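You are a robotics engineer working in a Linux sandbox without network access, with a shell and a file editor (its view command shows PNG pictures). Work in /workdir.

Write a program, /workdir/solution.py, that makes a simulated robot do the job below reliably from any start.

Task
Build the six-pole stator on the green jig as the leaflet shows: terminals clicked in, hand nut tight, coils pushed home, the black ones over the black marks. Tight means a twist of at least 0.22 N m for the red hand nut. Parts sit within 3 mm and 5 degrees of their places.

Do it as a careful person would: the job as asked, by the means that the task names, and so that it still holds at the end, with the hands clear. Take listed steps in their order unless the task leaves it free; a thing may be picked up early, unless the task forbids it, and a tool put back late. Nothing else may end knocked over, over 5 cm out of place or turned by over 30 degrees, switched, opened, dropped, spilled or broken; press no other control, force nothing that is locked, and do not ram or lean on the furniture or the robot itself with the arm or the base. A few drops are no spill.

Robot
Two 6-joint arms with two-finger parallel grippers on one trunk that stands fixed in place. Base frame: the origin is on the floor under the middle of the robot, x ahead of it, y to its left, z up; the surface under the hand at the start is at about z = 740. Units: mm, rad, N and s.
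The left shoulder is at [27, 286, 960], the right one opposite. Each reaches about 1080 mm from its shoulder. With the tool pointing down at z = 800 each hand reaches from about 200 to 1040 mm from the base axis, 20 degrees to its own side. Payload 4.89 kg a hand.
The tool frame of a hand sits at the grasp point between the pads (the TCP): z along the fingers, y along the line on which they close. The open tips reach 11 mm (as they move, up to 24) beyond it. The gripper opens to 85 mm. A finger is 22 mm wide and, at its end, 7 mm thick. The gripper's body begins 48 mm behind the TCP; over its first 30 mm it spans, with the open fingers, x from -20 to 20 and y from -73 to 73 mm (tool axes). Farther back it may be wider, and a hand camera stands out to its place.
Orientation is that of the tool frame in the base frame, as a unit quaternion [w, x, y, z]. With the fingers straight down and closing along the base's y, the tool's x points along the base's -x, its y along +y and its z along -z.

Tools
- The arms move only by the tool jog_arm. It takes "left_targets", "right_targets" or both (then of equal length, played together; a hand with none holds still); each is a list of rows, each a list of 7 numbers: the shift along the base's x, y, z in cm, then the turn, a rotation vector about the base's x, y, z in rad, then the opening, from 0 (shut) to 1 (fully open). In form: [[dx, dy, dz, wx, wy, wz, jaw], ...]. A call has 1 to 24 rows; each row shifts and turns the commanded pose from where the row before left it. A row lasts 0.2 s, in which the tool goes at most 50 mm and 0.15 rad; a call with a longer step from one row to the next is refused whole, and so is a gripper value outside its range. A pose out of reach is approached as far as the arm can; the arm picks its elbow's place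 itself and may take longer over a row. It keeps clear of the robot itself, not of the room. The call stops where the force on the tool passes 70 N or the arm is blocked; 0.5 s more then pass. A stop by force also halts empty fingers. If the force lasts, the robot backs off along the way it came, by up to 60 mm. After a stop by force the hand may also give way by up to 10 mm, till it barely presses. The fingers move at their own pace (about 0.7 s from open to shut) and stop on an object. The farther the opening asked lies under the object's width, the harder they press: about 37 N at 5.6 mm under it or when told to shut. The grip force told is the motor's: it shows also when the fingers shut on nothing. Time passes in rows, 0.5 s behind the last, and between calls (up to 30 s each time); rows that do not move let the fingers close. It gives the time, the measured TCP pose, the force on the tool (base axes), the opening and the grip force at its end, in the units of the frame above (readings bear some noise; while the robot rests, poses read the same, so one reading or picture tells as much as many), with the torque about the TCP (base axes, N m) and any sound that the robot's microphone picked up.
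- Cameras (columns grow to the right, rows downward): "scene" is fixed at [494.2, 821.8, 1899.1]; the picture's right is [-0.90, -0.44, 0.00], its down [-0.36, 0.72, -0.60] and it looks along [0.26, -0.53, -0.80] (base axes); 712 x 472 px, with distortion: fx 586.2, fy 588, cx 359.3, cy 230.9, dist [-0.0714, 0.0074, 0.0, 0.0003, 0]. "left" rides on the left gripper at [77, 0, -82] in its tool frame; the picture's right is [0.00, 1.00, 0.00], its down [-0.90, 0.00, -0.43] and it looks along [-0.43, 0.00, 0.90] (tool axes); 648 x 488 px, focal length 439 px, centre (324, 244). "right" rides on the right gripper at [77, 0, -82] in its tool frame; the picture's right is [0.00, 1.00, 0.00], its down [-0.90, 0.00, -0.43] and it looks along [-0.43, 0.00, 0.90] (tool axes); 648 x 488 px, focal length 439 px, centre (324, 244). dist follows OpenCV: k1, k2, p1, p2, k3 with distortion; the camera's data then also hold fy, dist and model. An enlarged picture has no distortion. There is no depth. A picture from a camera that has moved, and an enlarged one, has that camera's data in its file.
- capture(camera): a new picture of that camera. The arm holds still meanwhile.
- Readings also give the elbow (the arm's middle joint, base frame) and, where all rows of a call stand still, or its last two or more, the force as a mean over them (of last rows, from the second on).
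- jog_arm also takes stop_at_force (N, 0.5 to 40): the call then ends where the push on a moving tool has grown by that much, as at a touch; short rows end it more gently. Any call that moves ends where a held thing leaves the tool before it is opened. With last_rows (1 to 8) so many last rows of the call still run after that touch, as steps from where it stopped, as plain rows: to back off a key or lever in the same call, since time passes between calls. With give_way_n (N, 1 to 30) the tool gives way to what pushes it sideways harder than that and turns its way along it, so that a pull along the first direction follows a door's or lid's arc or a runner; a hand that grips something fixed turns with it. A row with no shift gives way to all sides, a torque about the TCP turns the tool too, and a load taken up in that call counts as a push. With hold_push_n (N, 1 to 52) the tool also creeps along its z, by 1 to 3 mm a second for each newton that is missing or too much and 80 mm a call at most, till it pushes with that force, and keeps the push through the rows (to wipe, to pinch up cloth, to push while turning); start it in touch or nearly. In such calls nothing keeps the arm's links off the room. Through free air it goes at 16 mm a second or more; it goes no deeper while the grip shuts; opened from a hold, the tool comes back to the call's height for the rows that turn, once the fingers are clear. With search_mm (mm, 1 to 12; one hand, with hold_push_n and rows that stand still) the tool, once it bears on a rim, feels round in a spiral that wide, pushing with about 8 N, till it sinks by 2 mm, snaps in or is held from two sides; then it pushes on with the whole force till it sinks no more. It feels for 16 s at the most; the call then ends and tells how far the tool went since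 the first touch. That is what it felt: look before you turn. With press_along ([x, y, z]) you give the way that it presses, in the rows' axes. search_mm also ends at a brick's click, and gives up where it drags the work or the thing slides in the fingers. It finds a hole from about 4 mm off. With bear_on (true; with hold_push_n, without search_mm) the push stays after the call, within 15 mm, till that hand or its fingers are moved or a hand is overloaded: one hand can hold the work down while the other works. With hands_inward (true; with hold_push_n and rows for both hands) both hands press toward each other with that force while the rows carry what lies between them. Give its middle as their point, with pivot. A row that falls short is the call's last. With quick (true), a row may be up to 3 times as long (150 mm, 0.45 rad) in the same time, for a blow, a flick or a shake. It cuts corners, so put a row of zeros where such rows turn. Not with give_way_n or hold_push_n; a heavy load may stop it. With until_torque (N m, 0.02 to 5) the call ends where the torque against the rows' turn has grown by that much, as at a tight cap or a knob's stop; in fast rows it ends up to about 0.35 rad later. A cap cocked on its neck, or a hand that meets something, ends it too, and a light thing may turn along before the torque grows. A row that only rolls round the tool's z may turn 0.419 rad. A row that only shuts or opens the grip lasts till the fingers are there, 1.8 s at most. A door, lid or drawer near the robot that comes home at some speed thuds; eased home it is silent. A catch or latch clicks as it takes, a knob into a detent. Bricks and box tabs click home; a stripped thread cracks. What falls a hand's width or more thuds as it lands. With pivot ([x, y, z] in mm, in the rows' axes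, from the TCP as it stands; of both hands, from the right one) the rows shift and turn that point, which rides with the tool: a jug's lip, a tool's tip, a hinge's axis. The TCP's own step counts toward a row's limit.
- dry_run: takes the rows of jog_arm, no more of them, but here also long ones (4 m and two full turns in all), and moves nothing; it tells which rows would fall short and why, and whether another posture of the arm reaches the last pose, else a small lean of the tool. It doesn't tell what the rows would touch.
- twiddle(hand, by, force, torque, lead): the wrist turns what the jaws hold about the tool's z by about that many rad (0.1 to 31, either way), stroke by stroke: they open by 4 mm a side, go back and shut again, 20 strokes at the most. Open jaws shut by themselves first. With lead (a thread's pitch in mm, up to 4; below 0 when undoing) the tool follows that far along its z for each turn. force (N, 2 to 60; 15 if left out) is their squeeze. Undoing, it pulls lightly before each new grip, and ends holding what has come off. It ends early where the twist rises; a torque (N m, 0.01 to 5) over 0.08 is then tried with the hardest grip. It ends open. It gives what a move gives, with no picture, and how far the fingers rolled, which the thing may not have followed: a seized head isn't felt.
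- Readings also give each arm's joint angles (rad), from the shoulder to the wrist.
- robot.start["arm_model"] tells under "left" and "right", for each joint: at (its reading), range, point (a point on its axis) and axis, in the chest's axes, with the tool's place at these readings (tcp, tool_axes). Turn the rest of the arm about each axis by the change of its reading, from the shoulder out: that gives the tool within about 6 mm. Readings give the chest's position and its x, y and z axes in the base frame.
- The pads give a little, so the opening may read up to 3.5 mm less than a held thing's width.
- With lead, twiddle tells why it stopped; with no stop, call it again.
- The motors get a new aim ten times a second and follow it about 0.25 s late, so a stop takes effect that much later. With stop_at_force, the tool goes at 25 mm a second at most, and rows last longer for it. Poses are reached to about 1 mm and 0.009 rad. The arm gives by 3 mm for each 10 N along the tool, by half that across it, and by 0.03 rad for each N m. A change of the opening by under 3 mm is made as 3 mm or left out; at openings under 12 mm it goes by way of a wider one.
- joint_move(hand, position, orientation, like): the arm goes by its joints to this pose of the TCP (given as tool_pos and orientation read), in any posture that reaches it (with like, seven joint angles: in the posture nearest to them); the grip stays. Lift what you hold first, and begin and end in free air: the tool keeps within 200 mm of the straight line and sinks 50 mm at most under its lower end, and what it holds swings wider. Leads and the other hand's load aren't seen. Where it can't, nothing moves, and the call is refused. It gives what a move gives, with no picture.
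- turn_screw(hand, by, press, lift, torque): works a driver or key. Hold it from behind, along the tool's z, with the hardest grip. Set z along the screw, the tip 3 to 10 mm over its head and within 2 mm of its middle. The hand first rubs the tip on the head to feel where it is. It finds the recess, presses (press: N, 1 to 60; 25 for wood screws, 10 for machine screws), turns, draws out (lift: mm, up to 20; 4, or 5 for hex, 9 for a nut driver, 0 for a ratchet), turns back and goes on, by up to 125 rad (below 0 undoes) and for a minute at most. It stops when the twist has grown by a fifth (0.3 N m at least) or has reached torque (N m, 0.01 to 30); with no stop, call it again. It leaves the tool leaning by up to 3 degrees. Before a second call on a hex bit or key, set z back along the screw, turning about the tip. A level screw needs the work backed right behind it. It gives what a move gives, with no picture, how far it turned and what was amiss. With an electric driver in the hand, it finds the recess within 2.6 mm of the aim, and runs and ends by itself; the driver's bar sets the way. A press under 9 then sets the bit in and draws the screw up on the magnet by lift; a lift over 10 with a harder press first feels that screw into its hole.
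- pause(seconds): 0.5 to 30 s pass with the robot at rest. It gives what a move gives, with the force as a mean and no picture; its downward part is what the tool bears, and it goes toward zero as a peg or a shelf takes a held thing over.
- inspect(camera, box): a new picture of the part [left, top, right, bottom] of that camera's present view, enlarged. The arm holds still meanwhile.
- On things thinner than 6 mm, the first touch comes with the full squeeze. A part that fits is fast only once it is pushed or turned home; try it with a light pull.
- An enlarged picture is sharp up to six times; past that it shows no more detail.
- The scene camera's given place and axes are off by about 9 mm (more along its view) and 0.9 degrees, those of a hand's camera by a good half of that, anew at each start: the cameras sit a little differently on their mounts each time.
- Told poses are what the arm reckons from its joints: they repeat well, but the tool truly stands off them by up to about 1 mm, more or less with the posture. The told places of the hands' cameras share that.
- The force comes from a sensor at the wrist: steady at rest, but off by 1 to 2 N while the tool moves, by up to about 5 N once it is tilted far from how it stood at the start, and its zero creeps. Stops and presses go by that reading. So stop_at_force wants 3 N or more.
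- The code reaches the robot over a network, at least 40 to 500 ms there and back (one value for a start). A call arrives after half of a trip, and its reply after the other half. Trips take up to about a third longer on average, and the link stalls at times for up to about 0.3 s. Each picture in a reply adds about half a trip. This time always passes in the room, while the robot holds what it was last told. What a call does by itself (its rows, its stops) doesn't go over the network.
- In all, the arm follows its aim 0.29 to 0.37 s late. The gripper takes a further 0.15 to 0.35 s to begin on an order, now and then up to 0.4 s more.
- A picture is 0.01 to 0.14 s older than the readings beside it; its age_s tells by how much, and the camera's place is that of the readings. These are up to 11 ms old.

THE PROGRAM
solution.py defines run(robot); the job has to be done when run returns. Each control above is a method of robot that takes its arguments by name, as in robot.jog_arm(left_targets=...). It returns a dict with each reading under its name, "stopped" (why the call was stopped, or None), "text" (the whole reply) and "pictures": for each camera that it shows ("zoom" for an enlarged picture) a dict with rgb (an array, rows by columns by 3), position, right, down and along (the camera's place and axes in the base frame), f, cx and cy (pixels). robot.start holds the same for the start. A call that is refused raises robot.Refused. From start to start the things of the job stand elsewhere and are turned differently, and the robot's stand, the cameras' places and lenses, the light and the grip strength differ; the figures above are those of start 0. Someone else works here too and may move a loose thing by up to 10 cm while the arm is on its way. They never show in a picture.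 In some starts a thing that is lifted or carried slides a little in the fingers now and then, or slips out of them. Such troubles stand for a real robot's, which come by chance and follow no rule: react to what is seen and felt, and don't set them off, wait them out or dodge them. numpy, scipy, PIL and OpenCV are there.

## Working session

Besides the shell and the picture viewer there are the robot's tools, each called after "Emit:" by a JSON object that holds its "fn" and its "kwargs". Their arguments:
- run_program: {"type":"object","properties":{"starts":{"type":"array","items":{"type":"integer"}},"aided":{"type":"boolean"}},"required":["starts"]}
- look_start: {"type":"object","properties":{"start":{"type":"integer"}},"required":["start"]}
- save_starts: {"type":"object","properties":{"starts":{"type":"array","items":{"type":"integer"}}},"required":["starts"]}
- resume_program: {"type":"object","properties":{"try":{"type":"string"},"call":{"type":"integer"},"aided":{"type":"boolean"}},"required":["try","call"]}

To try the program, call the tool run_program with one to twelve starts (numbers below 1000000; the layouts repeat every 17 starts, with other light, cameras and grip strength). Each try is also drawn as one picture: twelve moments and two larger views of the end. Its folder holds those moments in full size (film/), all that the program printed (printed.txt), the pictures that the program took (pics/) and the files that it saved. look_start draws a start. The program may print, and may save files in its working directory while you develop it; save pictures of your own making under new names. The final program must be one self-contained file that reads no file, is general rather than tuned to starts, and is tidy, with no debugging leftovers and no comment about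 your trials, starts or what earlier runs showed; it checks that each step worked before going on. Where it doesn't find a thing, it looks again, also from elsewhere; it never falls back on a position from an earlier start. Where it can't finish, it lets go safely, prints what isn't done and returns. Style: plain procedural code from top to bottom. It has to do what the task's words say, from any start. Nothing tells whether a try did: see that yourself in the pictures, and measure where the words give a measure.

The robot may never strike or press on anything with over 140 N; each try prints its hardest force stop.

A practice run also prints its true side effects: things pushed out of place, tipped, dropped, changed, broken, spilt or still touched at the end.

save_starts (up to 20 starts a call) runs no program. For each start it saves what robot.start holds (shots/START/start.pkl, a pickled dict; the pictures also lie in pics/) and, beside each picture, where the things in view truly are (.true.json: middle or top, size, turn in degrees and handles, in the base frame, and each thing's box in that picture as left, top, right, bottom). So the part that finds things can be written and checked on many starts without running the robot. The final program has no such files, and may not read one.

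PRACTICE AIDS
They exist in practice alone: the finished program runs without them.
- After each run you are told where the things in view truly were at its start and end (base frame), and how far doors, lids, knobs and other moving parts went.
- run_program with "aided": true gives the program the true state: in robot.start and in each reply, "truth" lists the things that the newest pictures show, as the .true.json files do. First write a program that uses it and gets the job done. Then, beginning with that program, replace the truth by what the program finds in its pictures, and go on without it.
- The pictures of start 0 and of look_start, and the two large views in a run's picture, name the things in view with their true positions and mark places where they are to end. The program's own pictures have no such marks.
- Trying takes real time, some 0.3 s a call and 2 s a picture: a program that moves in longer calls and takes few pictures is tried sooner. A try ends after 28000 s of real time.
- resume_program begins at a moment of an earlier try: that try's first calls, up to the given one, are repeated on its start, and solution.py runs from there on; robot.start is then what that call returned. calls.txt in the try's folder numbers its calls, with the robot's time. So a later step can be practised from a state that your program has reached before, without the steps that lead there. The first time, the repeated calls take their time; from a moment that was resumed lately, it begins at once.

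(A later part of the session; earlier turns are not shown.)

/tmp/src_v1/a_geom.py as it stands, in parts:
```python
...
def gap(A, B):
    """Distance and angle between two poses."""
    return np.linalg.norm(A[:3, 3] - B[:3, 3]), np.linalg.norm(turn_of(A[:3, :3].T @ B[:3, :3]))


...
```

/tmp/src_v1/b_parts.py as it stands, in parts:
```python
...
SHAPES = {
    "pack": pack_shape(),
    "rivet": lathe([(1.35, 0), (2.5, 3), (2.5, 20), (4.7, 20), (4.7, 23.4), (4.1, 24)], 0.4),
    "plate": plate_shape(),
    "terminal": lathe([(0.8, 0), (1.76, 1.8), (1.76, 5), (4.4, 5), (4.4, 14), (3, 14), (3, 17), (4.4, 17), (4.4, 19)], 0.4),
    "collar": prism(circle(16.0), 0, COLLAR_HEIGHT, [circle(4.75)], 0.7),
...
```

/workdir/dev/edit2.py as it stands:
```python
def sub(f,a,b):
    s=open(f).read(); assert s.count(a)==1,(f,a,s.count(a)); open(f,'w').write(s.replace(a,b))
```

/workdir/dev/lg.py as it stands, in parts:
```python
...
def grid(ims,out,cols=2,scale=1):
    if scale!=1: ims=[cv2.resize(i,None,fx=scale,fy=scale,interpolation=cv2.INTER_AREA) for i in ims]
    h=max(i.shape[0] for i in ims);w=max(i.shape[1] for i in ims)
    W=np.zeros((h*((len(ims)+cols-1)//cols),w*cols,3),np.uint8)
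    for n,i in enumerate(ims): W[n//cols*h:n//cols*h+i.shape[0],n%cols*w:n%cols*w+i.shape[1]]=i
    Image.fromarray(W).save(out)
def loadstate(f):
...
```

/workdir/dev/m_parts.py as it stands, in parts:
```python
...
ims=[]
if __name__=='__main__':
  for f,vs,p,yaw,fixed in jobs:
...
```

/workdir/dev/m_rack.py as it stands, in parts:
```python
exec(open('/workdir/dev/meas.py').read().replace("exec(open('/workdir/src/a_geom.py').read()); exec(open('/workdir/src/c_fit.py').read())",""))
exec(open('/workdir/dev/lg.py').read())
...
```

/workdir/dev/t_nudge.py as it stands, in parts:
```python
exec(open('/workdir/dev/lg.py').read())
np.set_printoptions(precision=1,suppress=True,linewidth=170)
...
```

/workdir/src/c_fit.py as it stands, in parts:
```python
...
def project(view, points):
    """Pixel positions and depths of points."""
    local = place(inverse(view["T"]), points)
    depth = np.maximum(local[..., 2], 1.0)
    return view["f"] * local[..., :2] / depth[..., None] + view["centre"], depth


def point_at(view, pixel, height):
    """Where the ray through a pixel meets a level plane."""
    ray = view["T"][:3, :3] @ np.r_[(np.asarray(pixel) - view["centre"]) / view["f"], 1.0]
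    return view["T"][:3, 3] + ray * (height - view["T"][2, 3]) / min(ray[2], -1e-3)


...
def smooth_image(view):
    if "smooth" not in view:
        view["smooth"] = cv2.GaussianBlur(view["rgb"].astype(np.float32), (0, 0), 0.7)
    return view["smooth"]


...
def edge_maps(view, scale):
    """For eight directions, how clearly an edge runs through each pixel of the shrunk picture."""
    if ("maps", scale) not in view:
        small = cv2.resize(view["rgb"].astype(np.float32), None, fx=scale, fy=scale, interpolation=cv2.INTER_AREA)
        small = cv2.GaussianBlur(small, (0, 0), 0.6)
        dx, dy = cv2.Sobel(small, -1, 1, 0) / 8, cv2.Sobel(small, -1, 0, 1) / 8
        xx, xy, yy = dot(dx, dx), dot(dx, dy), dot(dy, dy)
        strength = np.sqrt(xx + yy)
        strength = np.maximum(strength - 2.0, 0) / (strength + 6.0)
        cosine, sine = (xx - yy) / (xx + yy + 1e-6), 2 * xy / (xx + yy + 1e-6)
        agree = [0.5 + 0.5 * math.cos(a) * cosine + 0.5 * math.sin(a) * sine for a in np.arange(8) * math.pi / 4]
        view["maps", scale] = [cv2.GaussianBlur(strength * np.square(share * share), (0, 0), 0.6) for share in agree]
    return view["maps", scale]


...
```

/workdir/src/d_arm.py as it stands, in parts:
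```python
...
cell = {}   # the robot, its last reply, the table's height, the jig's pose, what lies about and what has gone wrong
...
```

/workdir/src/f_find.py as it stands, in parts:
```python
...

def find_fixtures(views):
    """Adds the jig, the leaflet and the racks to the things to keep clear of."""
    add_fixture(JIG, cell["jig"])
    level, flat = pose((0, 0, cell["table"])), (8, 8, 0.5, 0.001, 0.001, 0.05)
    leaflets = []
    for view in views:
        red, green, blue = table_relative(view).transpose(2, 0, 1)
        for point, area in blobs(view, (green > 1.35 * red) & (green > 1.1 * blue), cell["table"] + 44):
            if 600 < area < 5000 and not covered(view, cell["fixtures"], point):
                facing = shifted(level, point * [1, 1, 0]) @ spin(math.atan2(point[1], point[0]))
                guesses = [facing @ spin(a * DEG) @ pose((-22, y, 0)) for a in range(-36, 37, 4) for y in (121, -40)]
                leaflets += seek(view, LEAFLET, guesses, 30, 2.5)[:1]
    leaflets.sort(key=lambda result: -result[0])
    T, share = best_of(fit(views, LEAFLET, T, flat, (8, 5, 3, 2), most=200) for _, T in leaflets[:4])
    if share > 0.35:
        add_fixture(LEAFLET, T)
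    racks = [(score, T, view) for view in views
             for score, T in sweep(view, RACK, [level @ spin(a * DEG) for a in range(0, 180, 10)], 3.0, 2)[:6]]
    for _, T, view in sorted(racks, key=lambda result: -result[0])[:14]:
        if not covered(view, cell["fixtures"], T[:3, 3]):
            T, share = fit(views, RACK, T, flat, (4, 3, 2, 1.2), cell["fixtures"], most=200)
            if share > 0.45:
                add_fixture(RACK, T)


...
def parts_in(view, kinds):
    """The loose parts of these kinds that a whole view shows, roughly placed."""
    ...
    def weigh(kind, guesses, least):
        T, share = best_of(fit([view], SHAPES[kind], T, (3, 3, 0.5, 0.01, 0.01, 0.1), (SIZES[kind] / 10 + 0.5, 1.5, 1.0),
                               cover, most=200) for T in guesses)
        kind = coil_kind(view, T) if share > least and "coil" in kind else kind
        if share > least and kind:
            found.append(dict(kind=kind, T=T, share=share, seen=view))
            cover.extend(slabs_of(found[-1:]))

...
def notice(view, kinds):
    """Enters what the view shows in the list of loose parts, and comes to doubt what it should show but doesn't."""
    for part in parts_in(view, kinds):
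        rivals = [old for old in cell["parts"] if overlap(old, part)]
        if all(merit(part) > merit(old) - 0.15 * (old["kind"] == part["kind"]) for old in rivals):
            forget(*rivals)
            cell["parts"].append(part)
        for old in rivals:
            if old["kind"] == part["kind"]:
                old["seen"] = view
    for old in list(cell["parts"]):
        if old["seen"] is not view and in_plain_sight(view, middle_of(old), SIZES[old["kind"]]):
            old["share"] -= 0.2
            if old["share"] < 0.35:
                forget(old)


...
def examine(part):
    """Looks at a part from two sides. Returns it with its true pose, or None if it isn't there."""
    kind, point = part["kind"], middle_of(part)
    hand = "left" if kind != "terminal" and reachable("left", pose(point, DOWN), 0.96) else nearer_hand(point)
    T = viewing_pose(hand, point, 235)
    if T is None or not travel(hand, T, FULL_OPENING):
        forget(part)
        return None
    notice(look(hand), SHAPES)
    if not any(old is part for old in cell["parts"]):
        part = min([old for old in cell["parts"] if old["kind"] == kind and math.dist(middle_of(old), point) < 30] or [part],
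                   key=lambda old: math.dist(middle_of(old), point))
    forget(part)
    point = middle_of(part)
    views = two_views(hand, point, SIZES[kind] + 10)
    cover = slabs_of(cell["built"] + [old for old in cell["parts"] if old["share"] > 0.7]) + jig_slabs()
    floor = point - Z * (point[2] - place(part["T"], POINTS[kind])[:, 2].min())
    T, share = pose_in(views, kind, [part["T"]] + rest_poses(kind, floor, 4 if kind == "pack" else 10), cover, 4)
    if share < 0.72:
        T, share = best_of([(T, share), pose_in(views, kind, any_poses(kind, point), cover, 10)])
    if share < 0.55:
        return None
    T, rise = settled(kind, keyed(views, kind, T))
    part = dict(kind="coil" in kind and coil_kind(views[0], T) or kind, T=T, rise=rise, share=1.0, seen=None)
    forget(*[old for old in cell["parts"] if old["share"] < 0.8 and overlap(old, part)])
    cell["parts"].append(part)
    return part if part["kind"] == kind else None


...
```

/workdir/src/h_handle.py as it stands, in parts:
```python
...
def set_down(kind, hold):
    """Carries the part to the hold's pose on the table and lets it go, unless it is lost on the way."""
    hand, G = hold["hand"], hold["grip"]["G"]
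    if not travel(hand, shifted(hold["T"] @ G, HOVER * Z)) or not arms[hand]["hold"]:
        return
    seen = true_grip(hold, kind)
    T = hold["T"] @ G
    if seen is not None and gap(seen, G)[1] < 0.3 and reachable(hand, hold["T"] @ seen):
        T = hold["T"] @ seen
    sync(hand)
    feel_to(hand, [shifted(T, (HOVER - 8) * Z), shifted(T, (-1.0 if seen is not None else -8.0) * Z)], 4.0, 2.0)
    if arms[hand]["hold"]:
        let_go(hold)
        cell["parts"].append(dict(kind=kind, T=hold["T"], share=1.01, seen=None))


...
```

```bash
cd /workdir && rm -rf runs/013_start* && python3 - <<'E'
exec(open('/workdir/dev/edit2.py').read())
sub('src/c_fit.py','''    if ("maps", scale) not in view:
''','''    if view.get("scale") != scale:
''')
sub('src/c_fit.py','''        view["maps", scale] = [cv2.GaussianBlur(strength * np.square(share * share), (0, 0), 0.6) for share in agree]
    return view["maps", scale]
''','''        view.update(scale=scale, maps=[cv2.GaussianBlur(strength * np.square(share * share), (0, 0), 0.6) for share in agree])
    return view["maps"]
''')
sub('src/f_find.py','found.append(dict(kind=kind, T=T, share=share, seen=view))','found.append(dict(kind=kind, T=T, share=share))')
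sub('src/f_find.py','''    for part in parts_in(view, kinds):
        rivals''','''    seen = parts_in(view, kinds)
    for part in list(seen):
        rivals''')
sub('src/f_find.py','''        for old in rivals:
            if old["kind"] == part["kind"]:
                old["seen"] = view
    for old in list(cell["parts"]):
        if old["seen"] is not view and in_plain_sight''','''        seen += [old for old in rivals if old["kind"] == part["kind"]]
    for old in list(cell["parts"]):
        if not any(old is part for part in seen) and in_plain_sight''')
sub('src/f_find.py','share=1.0, seen=None)','share=1.0)')
sub('src/h_handle.py','share=1.01, seen=None)','share=1.01)')
sub('src/f_find.py','''    find_fixtures(views)
    for view in views:
        notice(view, SHAPES)
''','''    find_fixtures(views)
    while views:
        notice(views.pop(0), SHAPES)
''')
sub('/tmp/m1.py','for v in V: notice(v,SHAPES)','while len(V)>1: notice(V.pop(0),SHAPES)')
sub('/tmp/m1.py','V[3].items','V[0].items')
E
OMP_NUM_THREADS=1 python3 /tmp/m1.py; rm -rf runs/0[01][0-9]_start*/.link; rm -rf runs/012_start*/pics runs/011_start*/pics; du -sh runs; dev/mk.sh dev/dbg.py dev/collect.py
```

```text
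start 10 MB peak; now 10
loaded 120 MB peak; now 120
log 128 MB peak; now 128
fixtures 226 MB peak; now 226
notice 281 MB peak; now 228
{'rgb': 0, 'f': 0, 'centre': 0, 'hand': 0, 'tool': 0, 'T': 0, 'fingers': 0, 'smooth': 3, 'relative': 3}
976M	runs
```

Emit:
{"fn": "run_program", "kwargs": {"starts": [0,1,2,3,5,6,7,8,9,11], "aided": true}}

```text
start 0: the program ran to its end; ended at 201 s after 80 calls; force stops 0; side effects: none; picture: runs/014_start0/film.png
truly, at the start (base frame, mm): lamination pack middle [790.0, 285.0, 756.0], turned -78.0 degrees; lamination pack middle [820.0, 430.0, 756.0], turned -110.0 degrees; lamination pack middle [940.0, 345.0, 756.0], turned -82.0 degrees; copper rivet middle [923.0, 127.0, 752.0], turned 12.0 degrees; copper rivet middle [985.0, 36.0, 752.0], turned 134.0 degrees; copper rivet middle [732.0, 189.0, 752.0], turned 177.0 degrees; copper coil middle [795.0, -59.0, 754.0], turned -180.0 degrees; copper coil middle [715.0, 68.0, 754.0], turned 167.0 degrees; black coil middle [718.0, -260.0, 754.0], turned -88.0 degrees; copper coil middle [884.0, 235.0, 754.0], turned -149.0 degrees; copper coil middle [807.0, -168.0, 754.0], turned 84.0 degrees; black coil middle [1032.0, -149.0, 754.0], turned 109.0 degrees; terminal plate middle [855.0, -260.0, 757.0], turned -75.0 degrees; clamp collar middle [847.0, -7.0, 750.0], turned 55.0 degrees; brass terminal middle [705.0, -144.0, 744.0], turned -64.0 degrees; brass terminal middle [799.0, -121.0, 744.0], turned 44.0 degrees
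truly, at the end (base frame, mm): lamination pack middle [790.0, 285.0, 756.0], turned -78.0 degrees; lamination pack middle [634.0, 111.0, 742.0], turned -56.0 degrees; lamination pack middle [940.0, 345.0, 756.0], turned -82.0 degrees; copper rivet middle [923.0, 127.0, 752.0], turned 12.0 degrees; copper rivet middle [985.0, 36.0, 752.0], turned 134.0 degrees; copper rivet middle [732.0, 189.0, 752.0], turned 177.0 degrees; copper coil middle [795.0, -59.0, 754.0], turned -180.0 degrees; copper coil middle [714.0, 68.0, 754.0], turned 167.0 degrees; black coil middle [718.0, -260.0, 754.0], turned -88.0 degrees; copper coil middle [884.0, 235.0, 754.0], turned -149.0 degrees; copper coil middle [807.0, -168.0, 754.0], turned 84.0 degrees; black coil middle [1032.0, -149.0, 754.0], turned 109.0 degrees; terminal plate middle [855.0, -260.0, 757.0], turned -75.0 degrees; clamp collar middle [847.0, -7.0, 750.0], turned 55.0 degrees; brass terminal middle [705.0, -144.0, 744.0], turned -64.0 degrees; brass terminal middle [936.0, 50.0, 744.0], turned 0.0 degrees
/workdir/runs/014_start0
Not done: pack

start 1: the program ran to its end; ended at 286 s after 116 calls; force stops 0; side effects: none; picture: runs/014_start1/film.png
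truly, at the start (base frame, mm): lamination pack middle [640.0, 185.0, 756.0], turned -78.0 degrees; lamination pack middle [670.0, 330.0, 756.0], turned -110.0 degrees; lamination pack middle [790.0, 245.0, 756.0], turned -82.0 degrees; copper rivet middle [766.0, 147.0, 752.0], turned 19.0 degrees; copper rivet middle [714.0, -83.0, 752.0], turned 23.0 degrees; copper rivet middle [622.0, -83.0, 752.0], turned 18.0 degrees; copper coil middle [842.0, -338.0, 754.0], turned 136.0 degrees; copper coil middle [804.0, -62.0, 754.0], turned -41.0 degrees; black coil middle [515.0, -229.0, 754.0], turned 169.0 degrees; copper coil middle [561.0, -64.0, 754.0], turned 122.0 degrees; copper coil middle [705.0, -218.0, 754.0], turned 1.0 degrees; black coil middle [844.0, -10.0, 754.0], turned 129.0 degrees; terminal plate middle [705.0, -360.0, 757.0], turned -75.0 degrees; clamp collar middle [458.0, -46.0, 750.0], turned -123.0 degrees; brass terminal middle [617.0, -232.0, 744.0], turned -27.0 degrees; brass terminal middle [543.0, 14.0, 744.0], turned 83.0 degrees
truly, at the end (base frame, mm): lamination pack middle [624.0, -77.0, 754.0], turned -64.0 degrees; lamination pack middle [670.0, 0.0, 782.0], turned -88.0 degrees; lamination pack middle [703.0, 130.0, 742.0], turned 93.0 degrees; copper rivet middle [714.0, -83.0, 752.0], turned 23.0 degrees; copper rivet middle [608.0, -132.0, 744.0], turned 55.0 degrees; copper coil middle [842.0, -338.0, 754.0], turned 136.0 degrees; copper coil middle [804.0, -62.0, 754.0], turned -41.0 degrees; black coil middle [515.0, -229.0, 754.0], turned 169.0 degrees; copper coil middle [555.0, -68.0, 755.0], turned 104.0 degrees; copper coil middle [705.0, -218.0, 754.0], turned 1.0 degrees; terminal plate middle [705.0, -360.0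, 757.0], turned -75.0 degrees; clamp collar middle [458.0, -46.0, 750.0], turned -123.0 degrees; brass terminal middle [617.0, -232.0, 744.0], turned -27.0 degrees; brass terminal middle [543.0, 14.0, 744.0], turned 83.0 degrees; brass terminal middle [577.0, -292.0, 744.0], turned 94.0 degrees; magnet cage middle [670.0, -750.0, 753.0], turned -90.0 degrees
/workdir/runs/014_start1
Not done: pack

start 2: the program ran to its end; ended at 273 s after 115 calls; force stops 0; side effects: none; picture: runs/014_start2/film.png
truly, at the start (base frame, mm): lamination pack middle [690.0, 235.0, 756.0], turned -78.0 degrees; lamination pack middle [720.0, 380.0, 756.0], turned -110.0 degrees; lamination pack middle [840.0, 295.0, 756.0], turned -82.0 degrees; copper rivet middle [839.0, -228.0, 752.0], turned -44.0 degrees; copper rivet middle [511.0, -6.0, 752.0], turned -69.0 degrees; copper rivet middle [827.0, 2.0, 752.0], turned 179.0 degrees; copper coil middle [750.0, -207.0, 754.0], turned 130.0 degrees; copper coil middle [602.0, 132.0, 754.0], turned -28.0 degrees; black coil middle [882.0, -229.0, 754.0], turned -33.0 degrees; copper coil middle [816.0, 203.0, 754.0], turned 114.0 degrees; copper coil middle [605.0, 29.0, 754.0], turned -94.0 degrees; black coil middle [674.0, -228.0, 754.0], turned -161.0 degrees; terminal plate middle [755.0, -310.0, 757.0], turned -75.0 degrees; clamp collar middle [692.0, -120.0, 750.0], turned -18.0 degrees; brass terminal middle [838.0, 39.0, 744.0], turned -17.0 degrees; brass terminal middle [741.0, 143.0, 744.0], turned -60.0 degrees
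truly, at the end (base frame, mm): lamination pack middle [715.0, 57.0, 800.0], turned -82.0 degrees; lamination pack middle [720.0, 51.0, 782.0], turned -89.0 degrees; lamination pack middle [720.0, 50.0, 787.0], turned -89.0 degrees; copper rivet middle [839.0, -228.0, 752.0], turned -44.0 degrees; copper rivet middle [511.0, -6.0, 752.0], turned -69.0 degrees; copper rivet middle [827.0, 2.0, 752.0], turned 179.0 degrees; copper coil middle [750.0, -207.0, 754.0], turned 130.0 degrees; copper coil middle [602.0, 132.0, 754.0], turned -28.0 degrees; black coil middle [882.0, -229.0, 754.0], turned -33.0 degrees; copper coil middle [605.0, 29.0, 754.0], turned -94.0 degrees; black coil middle [674.0, -228.0, 754.0], turned -161.0 degrees; terminal plate middle [755.0, -310.0, 757.0], turned -75.0 degrees; clamp collar middle [692.0, -120.0, 750.0], turned -18.0 degrees; brass terminal middle [838.0, 39.0, 744.0], turned -17.0 degrees; brass terminal middle [741.0, 143.0, 744.0], turned -60.0 degrees; brass terminal middle [632.0, -353.0, 744.0], turned -168.0 degrees
/workdir/runs/014_start2
Not done: pack

start 3: the program ran to its end; ended at 419 s after 193 calls; force stops 0; side effects: none; picture: runs/014_start3/film.png
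truly, at the start (base frame, mm): lamination pack middle [640.0, 185.0, 756.0], turned -78.0 degrees; lamination pack middle [670.0, 330.0, 756.0], turned -110.0 degrees; lamination pack middle [790.0, 245.0, 756.0], turned -82.0 degrees; copper rivet middle [778.0, -20.0, 752.0], turned 142.0 degrees; copper rivet middle [858.0, 110.0, 757.0], turned -61.0 degrees; copper rivet middle [845.0, -7.0, 752.0], turned 42.0 degrees; copper coil middle [651.0, -273.0, 754.0], turned 6.0 degrees; copper coil middle [454.0, -238.0, 754.0], turned 157.0 degrees; black coil middle [593.0, -251.0, 754.0], turned 35.0 degrees; copper coil middle [741.0, -290.0, 754.0], turned -69.0 degrees; copper coil middle [843.0, -179.0, 754.0], turned -4.0 degrees; black coil middle [792.0, -430.0, 754.0], turned 64.0 degrees; terminal plate middle [705.0, -360.0, 757.0], turned -75.0 degrees; clamp collar middle [897.0, -319.0, 750.0], turned 134.0 degrees; brass terminal middle [470.0, -178.0, 744.0], turned 72.0 degrees; brass terminal middle [537.0, -322.0, 744.0], turned -59.0 degrees
truly, at the end (base frame, mm): lamination pack middle [670.0, 0.0, 787.0], turned -90.0 degrees; lamination pack middle [670.0, 0.0, 782.0], turned -90.0 degrees; lamination pack middle [670.0, 0.0, 791.0], turned -90.0 degrees; copper rivet middle [672.0, -90.0, 744.0], turned 52.0 degrees; copper rivet middle [660.0, -157.0, 744.0], turned -1.0 degrees; copper rivet middle [694.0, 60.0, 756.0], turned -23.0 degrees; copper coil middle [651.0, -273.0, 754.0], turned 6.0 degrees; copper coil middle [454.0, -238.0, 754.0], turned 157.0 degrees; black coil middle [593.0, -251.0, 754.0], turned 35.0 degrees; copper coil middle [741.0, -290.0, 754.0], turned -69.0 degrees; copper coil middle [843.0, -179.0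, 754.0], turned -4.0 degrees; black coil middle [792.0, -430.0, 754.0], turned 64.0 degrees; terminal plate middle [668.0, 8.0, 801.0], turned -89.0 degrees; clamp collar middle [897.0, -319.0, 750.0], turned 134.0 degrees; brass terminal middle [470.0, -178.0, 744.0], turned 72.0 degrees; brass terminal middle [537.0, -322.0, 744.0], turned -59.0 degrees
/workdir/runs/014_start3
Not done: rivet

start 5: the program ran to its end; ended at 773 s after 303 calls; force stops 0; side effects: none; picture: runs/014_start5/film.png
truly, at the start (base frame, mm): lamination pack middle [690.0, 335.0, 756.0], turned -78.0 degrees; lamination pack middle [720.0, 480.0, 756.0], turned -110.0 degrees; lamination pack middle [840.0, 395.0, 756.0], turned -82.0 degrees; copper rivet middle [747.0, -5.0, 752.0], turned -129.0 degrees; copper rivet middle [612.0, 204.0, 752.0], turned 101.0 degrees; copper rivet middle [829.0, 126.0, 752.0], turned 1.0 degrees; copper coil middle [590.0, 39.0, 754.0], turned 23.0 degrees; copper coil middle [889.0, -151.0, 754.0], turned 53.0 degrees; black coil middle [665.0, -82.0, 754.0], turned -24.0 degrees; copper coil middle [856.0, -269.0, 754.0], turned -5.0 degrees; copper coil middle [599.0, 253.0, 754.0], turned -123.0 degrees; black coil middle [939.0, -148.0, 754.0], turned -59.0 degrees; terminal plate middle [753.0, -211.0, 757.0], turned -79.0 degrees; clamp collar middle [853.0, 67.0, 750.0], turned -12.0 degrees; brass terminal middle [705.0, -10.0, 744.0], turned 146.0 degrees; brass terminal middle [742.0, 43.0, 744.0], turned -124.0 degrees
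truly, at the end (base frame, mm): lamination pack middle [720.0, 150.0, 787.0], turned -90.0 degrees; lamination pack middle [720.0, 150.0, 782.0], turned -90.0 degrees; lamination pack middle [720.0, 150.0, 791.0], turned -90.0 degrees; copper rivet middle [710.0, 132.0, 786.0], turned -66.0 degrees; copper rivet middle [741.0, 150.0, 786.0], turned 93.0 degrees; copper rivet middle [709.0, 168.0, 786.0], turned -10.0 degrees; copper coil middle [590.0, 39.0, 754.0], turned 23.0 degrees; copper coil middle [889.0, -151.0, 754.0], turned 53.0 degrees; black coil middle [665.0, -82.0, 754.0], turned -24.0 degrees; copper coil middle [856.0, -269.0, 754.0], turned -5.0 degrees; copper coil middle [599.0, 253.0, 754.0], turned -123.0 degrees; black coil middle [939.0, -148.0, 754.0], turned -59.0 degrees; terminal plate middle [720.0, 150.0, 797.0], turned -90.0 degrees; clamp collar middle [853.0, 67.0, 750.0], turned -12.0 degrees; brass terminal middle [738.0, 152.0, 804.0], turned -154.0 degrees; brass terminal middle [718.0, 109.0, 757.0], turned 70.0 degrees
/workdir/runs/014_start5
Not done: plate

start 6: the program ran to its end; ended at 984 s after 392 calls; force stops 0; side effects: none; picture: runs/014_start6/film.png
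truly, at the start (base frame, mm): lamination pack middle [740.0, 185.0, 756.0], turned -78.0 degrees; lamination pack middle [770.0, 330.0, 756.0], turned -110.0 degrees; lamination pack middle [890.0, 245.0, 756.0], turned -82.0 degrees; copper rivet middle [702.0, -211.0, 752.0], turned 39.0 degrees; copper rivet middle [844.0, 106.0, 752.0], turned 48.0 degrees; copper rivet middle [932.0, 163.0, 752.0], turned -130.0 degrees; copper coil middle [877.0, -349.0, 754.0], turned -117.0 degrees; copper coil middle [977.0, -246.0, 754.0], turned 74.0 degrees; black coil middle [695.0, -335.0, 754.0], turned -147.0 degrees; copper coil middle [568.0, 61.0, 754.0], turned 139.0 degrees; copper coil middle [915.0, -9.0, 754.0], turned -173.0 degrees; black coil middle [904.0, -71.0, 754.0], turned 100.0 degrees; terminal plate middle [805.0, -360.0, 757.0], turned -75.0 degrees; clamp collar middle [788.0, -129.0, 750.0], turned -78.0 degrees; brass terminal middle [984.0, -332.0, 744.0], turned -172.0 degrees; brass terminal middle [877.0, 4.0, 744.0], turned 64.0 degrees
truly, at the end (base frame, mm): lamination pack middle [770.0, 0.0, 787.0], turned -90.0 degrees; lamination pack middle [770.0, 0.0, 782.0], turned -91.0 degrees; lamination pack middle [770.0, 0.0, 791.0], turned -90.0 degrees; copper rivet middle [760.0, 18.0, 786.0], turned 13.0 degrees; copper rivet middle [759.0, -19.0, 786.0], turned 105.0 degrees; copper rivet middle [791.0, -1.0, 786.0], turned -118.0 degrees; copper coil middle [877.0, -349.0, 754.0], turned -117.0 degrees; copper coil middle [977.0, -246.0, 754.0], turned 74.0 degrees; black coil middle [695.0, -335.0, 754.0], turned -147.0 degrees; copper coil middle [568.0, 61.0, 754.0], turned 139.0 degrees; black coil middle [904.0, -71.0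, 754.0], turned 100.0 degrees; terminal plate middle [770.0, 0.0, 797.0], turned -90.0 degrees; clamp collar middle [700.0, -484.0, 756.0], turned 80.0 degrees; brass terminal middle [661.0, -84.0, 745.0], turned 153.0 degrees; brass terminal middle [750.0, 53.0, 757.0], turned 3.0 degrees; red hand nut middle [816.0, -119.0, 750.0], turned 111.0 degrees
/workdir/runs/014_start6
Not done: terminal

start 7: the program ran to its end; ended at 875 s after 375 calls; force stops 0; side effects: none; picture: runs/014_start7/film.png
truly, at the start (base frame, mm): lamination pack middle [790.0, 385.0, 756.0], turned -78.0 degrees; lamination pack middle [820.0, 530.0, 756.0], turned -110.0 degrees; lamination pack middle [940.0, 445.0, 756.0], turned -82.0 degrees; copper rivet middle [871.0, 336.0, 752.0], turned -57.0 degrees; copper rivet middle [710.0, 184.0, 752.0], turned -105.0 degrees; copper rivet middle [940.0, 45.0, 757.0], turned 33.0 degrees; copper coil middle [967.0, -263.0, 754.0], turned 29.0 degrees; copper coil middle [694.0, 297.0, 754.0], turned 25.0 degrees; black coil middle [972.0, 193.0, 754.0], turned -164.0 degrees; copper coil middle [861.0, 23.0, 754.0], turned -167.0 degrees; copper coil middle [699.0, 60.0, 754.0], turned 89.0 degrees; black coil middle [898.0, -78.0, 754.0], turned -122.0 degrees; terminal plate middle [855.0, -160.0, 757.0], turned -75.0 degrees; clamp collar middle [660.0, -84.0, 750.0], turned 117.0 degrees; brass terminal middle [818.0, 42.0, 744.0], turned -131.0 degrees; brass terminal middle [910.0, 333.0, 744.0], turned -26.0 degrees
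truly, at the end (base frame, mm): lamination pack middle [820.0, 200.0, 787.0], turned -90.0 degrees; lamination pack middle [820.0, 200.0, 782.0], turned -90.0 degrees; lamination pack middle [820.0, 199.0, 791.0], turned -90.0 degrees; copper rivet middle [810.0, 218.0, 786.0], turned -82.0 degrees; copper rivet middle [809.0, 181.0, 786.0], turned -82.0 degrees; copper rivet middle [841.0, 200.0, 786.0], turned -94.0 degrees; copper coil middle [967.0, -263.0, 754.0], turned 29.0 degrees; copper coil middle [694.0, 297.0, 754.0], turned 25.0 degrees; black coil middle [972.0, 193.0, 754.0], turned -164.0 degrees; copper coil middle [861.0, 23.0, 754.0], turned -167.0 degrees; copper coil middle [699.0, 60.0, 754.0], turned 89.0 degrees; black coil middle [898.0, -78.0, 754.0], turned -122.0 degrees; terminal plate middle [821.0, 199.0, 797.0], turned -90.0 degrees; clamp collar middle [849.0, 350.0, 750.0], turned 170.0 degrees; brass terminal middle [846.0, 229.0, 757.0], turned 127.0 degrees; brass terminal middle [777.0, 180.0, 757.0], turned 58.0 degrees
/workdir/runs/014_start7
Not done: terminal

start 8: the program ran to its end; ended at 1042 s after 417 calls; force stops 0; side effects: none; picture: runs/014_start8/film.png
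truly, at the start (base frame, mm): lamination pack middle [740.0, 285.0, 756.0], turned -78.0 degrees; lamination pack middle [770.0, 430.0, 756.0], turned -110.0 degrees; lamination pack middle [890.0, 345.0, 756.0], turned -82.0 degrees; copper rivet middle [756.0, -120.0, 752.0], turned 108.0 degrees; copper rivet middle [860.0, 184.0, 752.0], turned -53.0 degrees; copper rivet middle [965.0, 457.0, 752.0], turned -69.0 degrees; copper coil middle [950.0, -261.0, 754.0], turned -46.0 degrees; copper coil middle [901.0, 91.0, 754.0], turned 143.0 degrees; black coil middle [941.0, 9.0, 754.0], turned 10.0 degrees; copper coil middle [846.0, -139.0, 754.0], turned -159.0 degrees; copper coil middle [606.0, -117.0, 754.0], turned -54.0 degrees; black coil middle [643.0, -257.0, 754.0], turned 5.0 degrees; terminal plate middle [806.0, -262.0, 757.0], turned -74.0 degrees; clamp collar middle [894.0, -200.0, 750.0], turned 59.0 degrees; brass terminal middle [862.0, 242.0, 744.0], turned -67.0 degrees; brass terminal middle [963.0, -115.0, 744.0], turned 122.0 degrees
truly, at the end (base frame, mm): lamination pack middle [770.0, 100.0, 787.0], turned -90.0 degrees; lamination pack middle [770.0, 100.0, 782.0], turned -91.0 degrees; lamination pack middle [770.0, 100.0, 791.0], turned -90.0 degrees; copper rivet middle [759.0, 118.0, 786.0], turned 99.0 degrees; copper rivet middle [791.0, 100.0, 786.0], turned -52.0 degrees; copper rivet middle [759.0, 82.0, 786.0], turned -21.0 degrees; copper coil middle [950.0, -261.0, 754.0], turned -46.0 degrees; copper coil middle [921.0, 82.0, 754.0], turned 106.0 degrees; black coil middle [723.0, 43.0, 762.0], turned -68.0 degrees; copper coil middle [846.0, -139.0, 754.0], turned -159.0 degrees; copper coil middle [606.0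, -117.0, 754.0], turned -54.0 degrees; black coil middle [794.0, 145.0, 766.0], turned -93.0 degrees; terminal plate middle [770.0, 100.0, 797.0], turned -91.0 degrees; clamp collar middle [884.0, 120.0, 750.0], turned 138.0 degrees; brass terminal middle [781.0, 118.0, 804.0], turned -159.0 degrees; brass terminal middle [748.0, 100.0, 804.0], turned 150.0 degrees
/workdir/runs/014_start8
Not done: collar

start 9: the program ran to its end; ended at 1211 s after 447 calls; force stops 0; side effects: none; picture: runs/014_start9/film.png
truly, at the start (base frame, mm): lamination pack middle [590.0, 335.0, 756.0], turned -78.0 degrees; lamination pack middle [620.0, 480.0, 756.0], turned -110.0 degrees; lamination pack middle [740.0, 395.0, 756.0], turned -82.0 degrees; copper rivet middle [510.0, 201.0, 752.0], turned -119.0 degrees; copper rivet middle [608.0, -80.0, 752.0], turned -144.0 degrees; copper rivet middle [813.0, 14.0, 752.0], turned -175.0 degrees; copper coil middle [507.0, -88.0, 754.0], turned 113.0 degrees; copper coil middle [738.0, -166.0, 754.0], turned -93.0 degrees; black coil middle [799.0, -47.0, 754.0], turned 8.0 degrees; copper coil middle [708.0, 292.0, 754.0], turned -70.0 degrees; copper coil middle [717.0, -326.0, 754.0], turned -105.0 degrees; black coil middle [616.0, 18.0, 754.0], turned 33.0 degrees; terminal plate middle [655.0, -210.0, 757.0], turned -75.0 degrees; clamp collar middle [454.0, -159.0, 750.0], turned 56.0 degrees; brass terminal middle [631.0, -39.0, 744.0], turned 83.0 degrees; brass terminal middle [475.0, 125.0, 744.0], turned -170.0 degrees
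truly, at the end (base frame, mm): lamination pack middle [620.0, 149.0, 791.0], turned -90.0 degrees; lamination pack middle [620.0, 150.0, 782.0], turned -90.0 degrees; lamination pack middle [620.0, 149.0, 787.0], turned -90.0 degrees; copper rivet middle [610.0, 168.0, 786.0], turned -129.0 degrees; copper rivet middle [641.0, 150.0, 786.0], turned 168.0 degrees; copper coil middle [564.0, 198.0, 765.0], turned 63.0 degrees; copper coil middle [598.0, 102.0, 765.0], turned 22.0 degrees; black coil middle [620.0, 195.0, 808.0], turned -87.0 degrees; copper coil middle [650.0, 107.0, 766.0], turned -30.0 degrees; copper coil middle [659.0, 170.0, 808.0], turned -154.0 degrees; black coil middle [617.0, -21.0, 753.0], turned -138.0 degrees; terminal plate middle [620.0, 150.0, 797.0], turned -91.0 degrees; clamp collar middle [620.0, 150.0, 810.0], turned 90.0 degrees; brass terminal middle [630.0, 131.0, 804.0], turned 149.0 degrees; brass terminal middle [598.0, 150.0, 804.0], turned 171.0 degrees; brass terminal middle [631.0, 168.0, 804.0], turned -152.0 degrees
/workdir/runs/014_start9
Not done: black coil

start 11: the program ran to its end; ended at 1419 s after 552 calls; force stops 0; side effects: none; picture: runs/014_start11/film.png
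truly, at the start (base frame, mm): lamination pack middle [690.0, 385.0, 756.0], turned -78.0 degrees; lamination pack middle [720.0, 530.0, 756.0], turned -110.0 degrees; lamination pack middle [840.0, 445.0, 756.0], turned -82.0 degrees; copper rivet middle [604.0, 390.0, 752.0], turned -93.0 degrees; copper rivet middle [915.0, 122.0, 752.0], turned -93.0 degrees; copper rivet middle [917.0, 81.0, 752.0], turned 152.0 degrees; copper coil middle [757.0, 71.0, 754.0], turned -173.0 degrees; copper coil middle [886.0, -86.0, 754.0], turned -47.0 degrees; black coil middle [654.0, 20.0, 754.0], turned -101.0 degrees; copper coil middle [589.0, 200.0, 754.0], turned -120.0 degrees; copper coil middle [803.0, 350.0, 754.0], turned -47.0 degrees; black coil middle [639.0, -104.0, 754.0], turned 90.0 degrees; terminal plate middle [755.0, -160.0, 757.0], turned -75.0 degrees; clamp collar middle [767.0, -82.0, 750.0], turned 91.0 degrees; brass terminal middle [721.0, -36.0, 744.0], turned 30.0 degrees; brass terminal middle [818.0, -94.0, 744.0], turned -173.0 degrees
truly, at the end (base frame, mm): lamination pack middle [720.0, 200.0, 791.0], turned -90.0 degrees; lamination pack middle [720.0, 200.0, 782.0], turned -90.0 degrees; lamination pack middle [720.0, 199.0, 787.0], turned -90.0 degrees; copper rivet middle [710.0, 218.0, 786.0], turned -165.0 degrees; copper rivet middle [741.0, 200.0, 786.0], turned 37.0 degrees; copper coil middle [670.0, 201.0, 766.0], turned -150.0 degrees; copper coil middle [762.0, 261.0, 766.0], turned -150.0 degrees; black coil middle [719.0, 161.0, 786.0], turned -90.0 degrees; copper coil middle [756.0, 149.0, 766.0], turned 150.0 degrees; copper coil middle [583.0, 166.0, 753.0], turned 67.0 degrees; black coil middle [720.0,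 238.0, 786.0], turned 90.0 degrees; terminal plate middle [720.0, 200.0, 797.0], turned -90.0 degrees; clamp collar middle [719.0, 200.0, 810.0], turned 123.0 degrees; brass terminal middle [731.0, 181.0, 804.0], turned 133.0 degrees; brass terminal middle [699.0, 200.0, 804.0], turned 163.0 degrees; brass terminal middle [731.0, 218.0, 804.0], turned -104.0 degrees
/workdir/runs/014_start11
Not done: copper coil
```

```bash
cd /workdir && ls runs/014_start*/stray/d*.pkl | wc -l && python3 dev/sum.py runs/014_start*/ | grep -v "stops so far" | cut -c1-150 | grep -v "! dropping" | head -50
cat > /tmp/d1.py <<'E'
exec(open('/workdir/dev/lg.py').read())
def changes(view, earlier):
    rows,cols=view['rgb'].shape[:2]
    corners=np.array([[0,0],[cols,0],[cols,rows],[0,rows]],np.float32)*0.6+np.array([cols,rows],np.float32)*0.2
    there=project(earlier,np.array([point_at(view,c,cell['table']+25) for c in corners]))[0]
    H=cv2.getPerspectiveTransform(corners,there.astype(np.float32))
    old=cv2.warpPerspective(smooth_image(earlier),H,(cols,rows),flags=cv2.INTER_LINEAR|cv2.WARP_INVERSE_MAP,borderMode=cv2.BORDER_REPLICATE)
    new=smooth_image(view)
    gain=np.median((new[::5,::5]+1)/(old[::5,::5]+1),axis=(0,1))
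    return new,old*gain.astype(np.float32),gain,np.abs(there-corners).max()
if __name__=='__main__':
  ims=[]
  for a in sys.argv[2:]:
    s,n=a.split(':')
    st=loadstate(f'/workdir/runs/014_start{s}/stray/d{n}.pkl')
    row=[]
    for v,b in zip(st['views'],st['before']):
        new,old,gain,sh=changes(v,b); print(a,st['kind'],gain.round(3),round(sh,1),gap(v['T'],b['T']))
        im=np.ascontiguousarray(v['rgb']).copy(); cv2.putText(im,f"{a} {st['kind']}",(130,40),0,.7,(255,255,0),2)
        ims+=[im[20:380,120:530],np.clip(128+3*(new-old),0,255).astype(np.uint8)[20:380,120:530]]
  grid(ims,sys.argv[1],6,0.65)
E
python3 /tmp/d1.py /tmp/a.png 2:0 3:2 3:3 5:1 9:0
```

```text
36
== runs/014_start0/ /workdir/runs/014_start0 / Not done: pack
== runs/014_start1/ /workdir/runs/014_start1 / Not done: pack
== runs/014_start11/ /workdir/runs/014_start11 / Not done: copper coil
 L188 [4:rivet] #135 jog_arm left pos[696.0, 238.3, 889.6] open 0.0 row 8 left: the held thing left the tool
 L191 [4:rivet] < slide_in False cpu0
 L199 [4:rivet] < seated_gap None cpu0
 L206 [4:rivet] < seated_gap None cpu0
 L207 [4:rivet] < finish False cpu1
 L208 [4:rivet] > search rivet [695.5  237.88 869.78] t=320.6 call=141
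 L411 [7:terminal] < seated_gap (1.80, 0.01) cpu0
 L500 [8:terminal] < seated_gap (1.45, 0.01) cpu0
 L774 [14:copper coil] #482 jog_arm left pos[755.6, 149.6, 889.7] open 34.9 None heard: thud
 L791 [15:copper coil] #504 jog_arm left pos[767.1, 263.7, 888.6] open 34.9 None heard: thud
 L823 [17:copper coil] #543 jog_arm left pos[670.7, 201.0, 889.5] open 34.9 None heard: thud
== runs/014_start2/ /workdir/runs/014_start2 / Not done: pack
== runs/014_start3/ /workdir/runs/014_start3 / Not done: rivet
== runs/014_start5/ /workdir/runs/014_start5 / Not done: plate
 L294 [7:terminal] #214 jog_arm left pos[704.4, 113.9, 890.8] open 16.5 None heard: thud
 L344 [9:terminal] < pick_up False cpu0
 L345 [9:terminal] > search terminal [885.12 -18.56 745.37] t=667.5 call=264
== runs/014_start6/ /workdir/runs/014_start6 / Not done: terminal
 L339 [8:terminal] < best_nudge (right, [ 848.58 -112.44  774.52] r[-66.7 115.6  31.1], [867.08 -80.4  774.52] r[-66.7 115.6  31.
 L340 [8:terminal] > nudge <terminal [858.4 -95.4 746.6] up[ 0.99  0.01 -0.12] s1.00 rise0.76> right [ 848.58 -112.44  774.52] r[
 L345 [8:terminal] > search terminal [876.91 -63.36 746.62] t=587.1 call=234
 L404 [8:terminal] #277 jog_arm left pos[749.6, 40.4, 890.5] open 17.7 None heard: thud
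 L462 [9:terminal] #325 jog_arm left pos[735.8, -40.7, 889.9] open 17.7 None heard: thud
== runs/014_start7/ /workdir/runs/014_start7 / Not done: terminal
 L399 [8:terminal] #279 jog_arm left pos[852.4, 233.5, 889.4] open 16.7 None heard: thud
== runs/014_start8/ /workdir/runs/014_start8 / Not done: collar
 L390 [8:terminal] < seated_gap (2.47, 0.01) cpu0
 L400 [8:terminal] < seated_gap (1.11, 0.01) cpu0
== runs/014_start9/ /workdir/runs/014_start9 / Not done: black coil
 L562 [14:copper coil] #376 jog_arm left pos[650.1, 106.4, 889.6] open 35.7 None heard: thud
2:0 pack [0.996 0.996 0.996] 3.8 (np.float64(0.9645284060765547), np.float64(0.009206570606747611))
2:0 pack [0.939 0.939 0.938] 4.2 (np.float64(2.363737329543779), np.float64(0.010255107539402291))
2:0 pack [1.119 1.119 1.121] 4.7 (np.float64(2.021576618737213), np.float64(0.01254243949703863))
3:2 rivet [0.925 0.925 0.924] 1.3 (np.float64(2.016453696762319), np.float64(0.0052613012453377106))
3:2 rivet [0.946 0.946 0.945] 3.3 (np.float64(0.7708502848615454), np.float64(0.008172540692867093))
3:2 rivet [0.962 0.962 0.961] 3.5 (np.float64(1.3819062164147586), np.float64(0.005978744596684045))
3:3 plate [1.011 1.011 1.011] 3.9 (np.float64(3.4200758722399436), np.float64(0.011490670219802067))
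3:3 plate [1.009 1.009 1.009] 2.7 (np.float64(2.051237806015468), np.float64(0.009525346654817706))
3:3 plate [1.019 1.018 1.019] 3.7 (np.float64(2.426714992862785), np.float64(0.007484173474760491))
5:1 terminal [1.05 1.05 1.05] 2.2 (np.float64(1.1206671127230612), np.float64(0.0033452107303310707))
5:1 terminal [1.085 1.086 1.087] 3.3 (np.float64(0.5806992915112444), np.float64(0.006736736265265718))
5:1 terminal [0.978 0.979 0.978] 1.8 (np.float64(0.9252519406510612), np.float64(0.0025694340063162446))
9:0 black coil [1.027 1.026 1.027] 3.7 (np.float64(1.4454632606757816), np.float64(0.004641325454669271))
9:0 black coil [1.043 1.043 1.043] 1.7 (np.float64(1.268574187574709), np.float64(0.0011345391681214386))
9:0 black coil [1.053 1.053 1.053] 1.9 (np.float64(0.8295833403822912), np.float64(0.005479584491218679))
```

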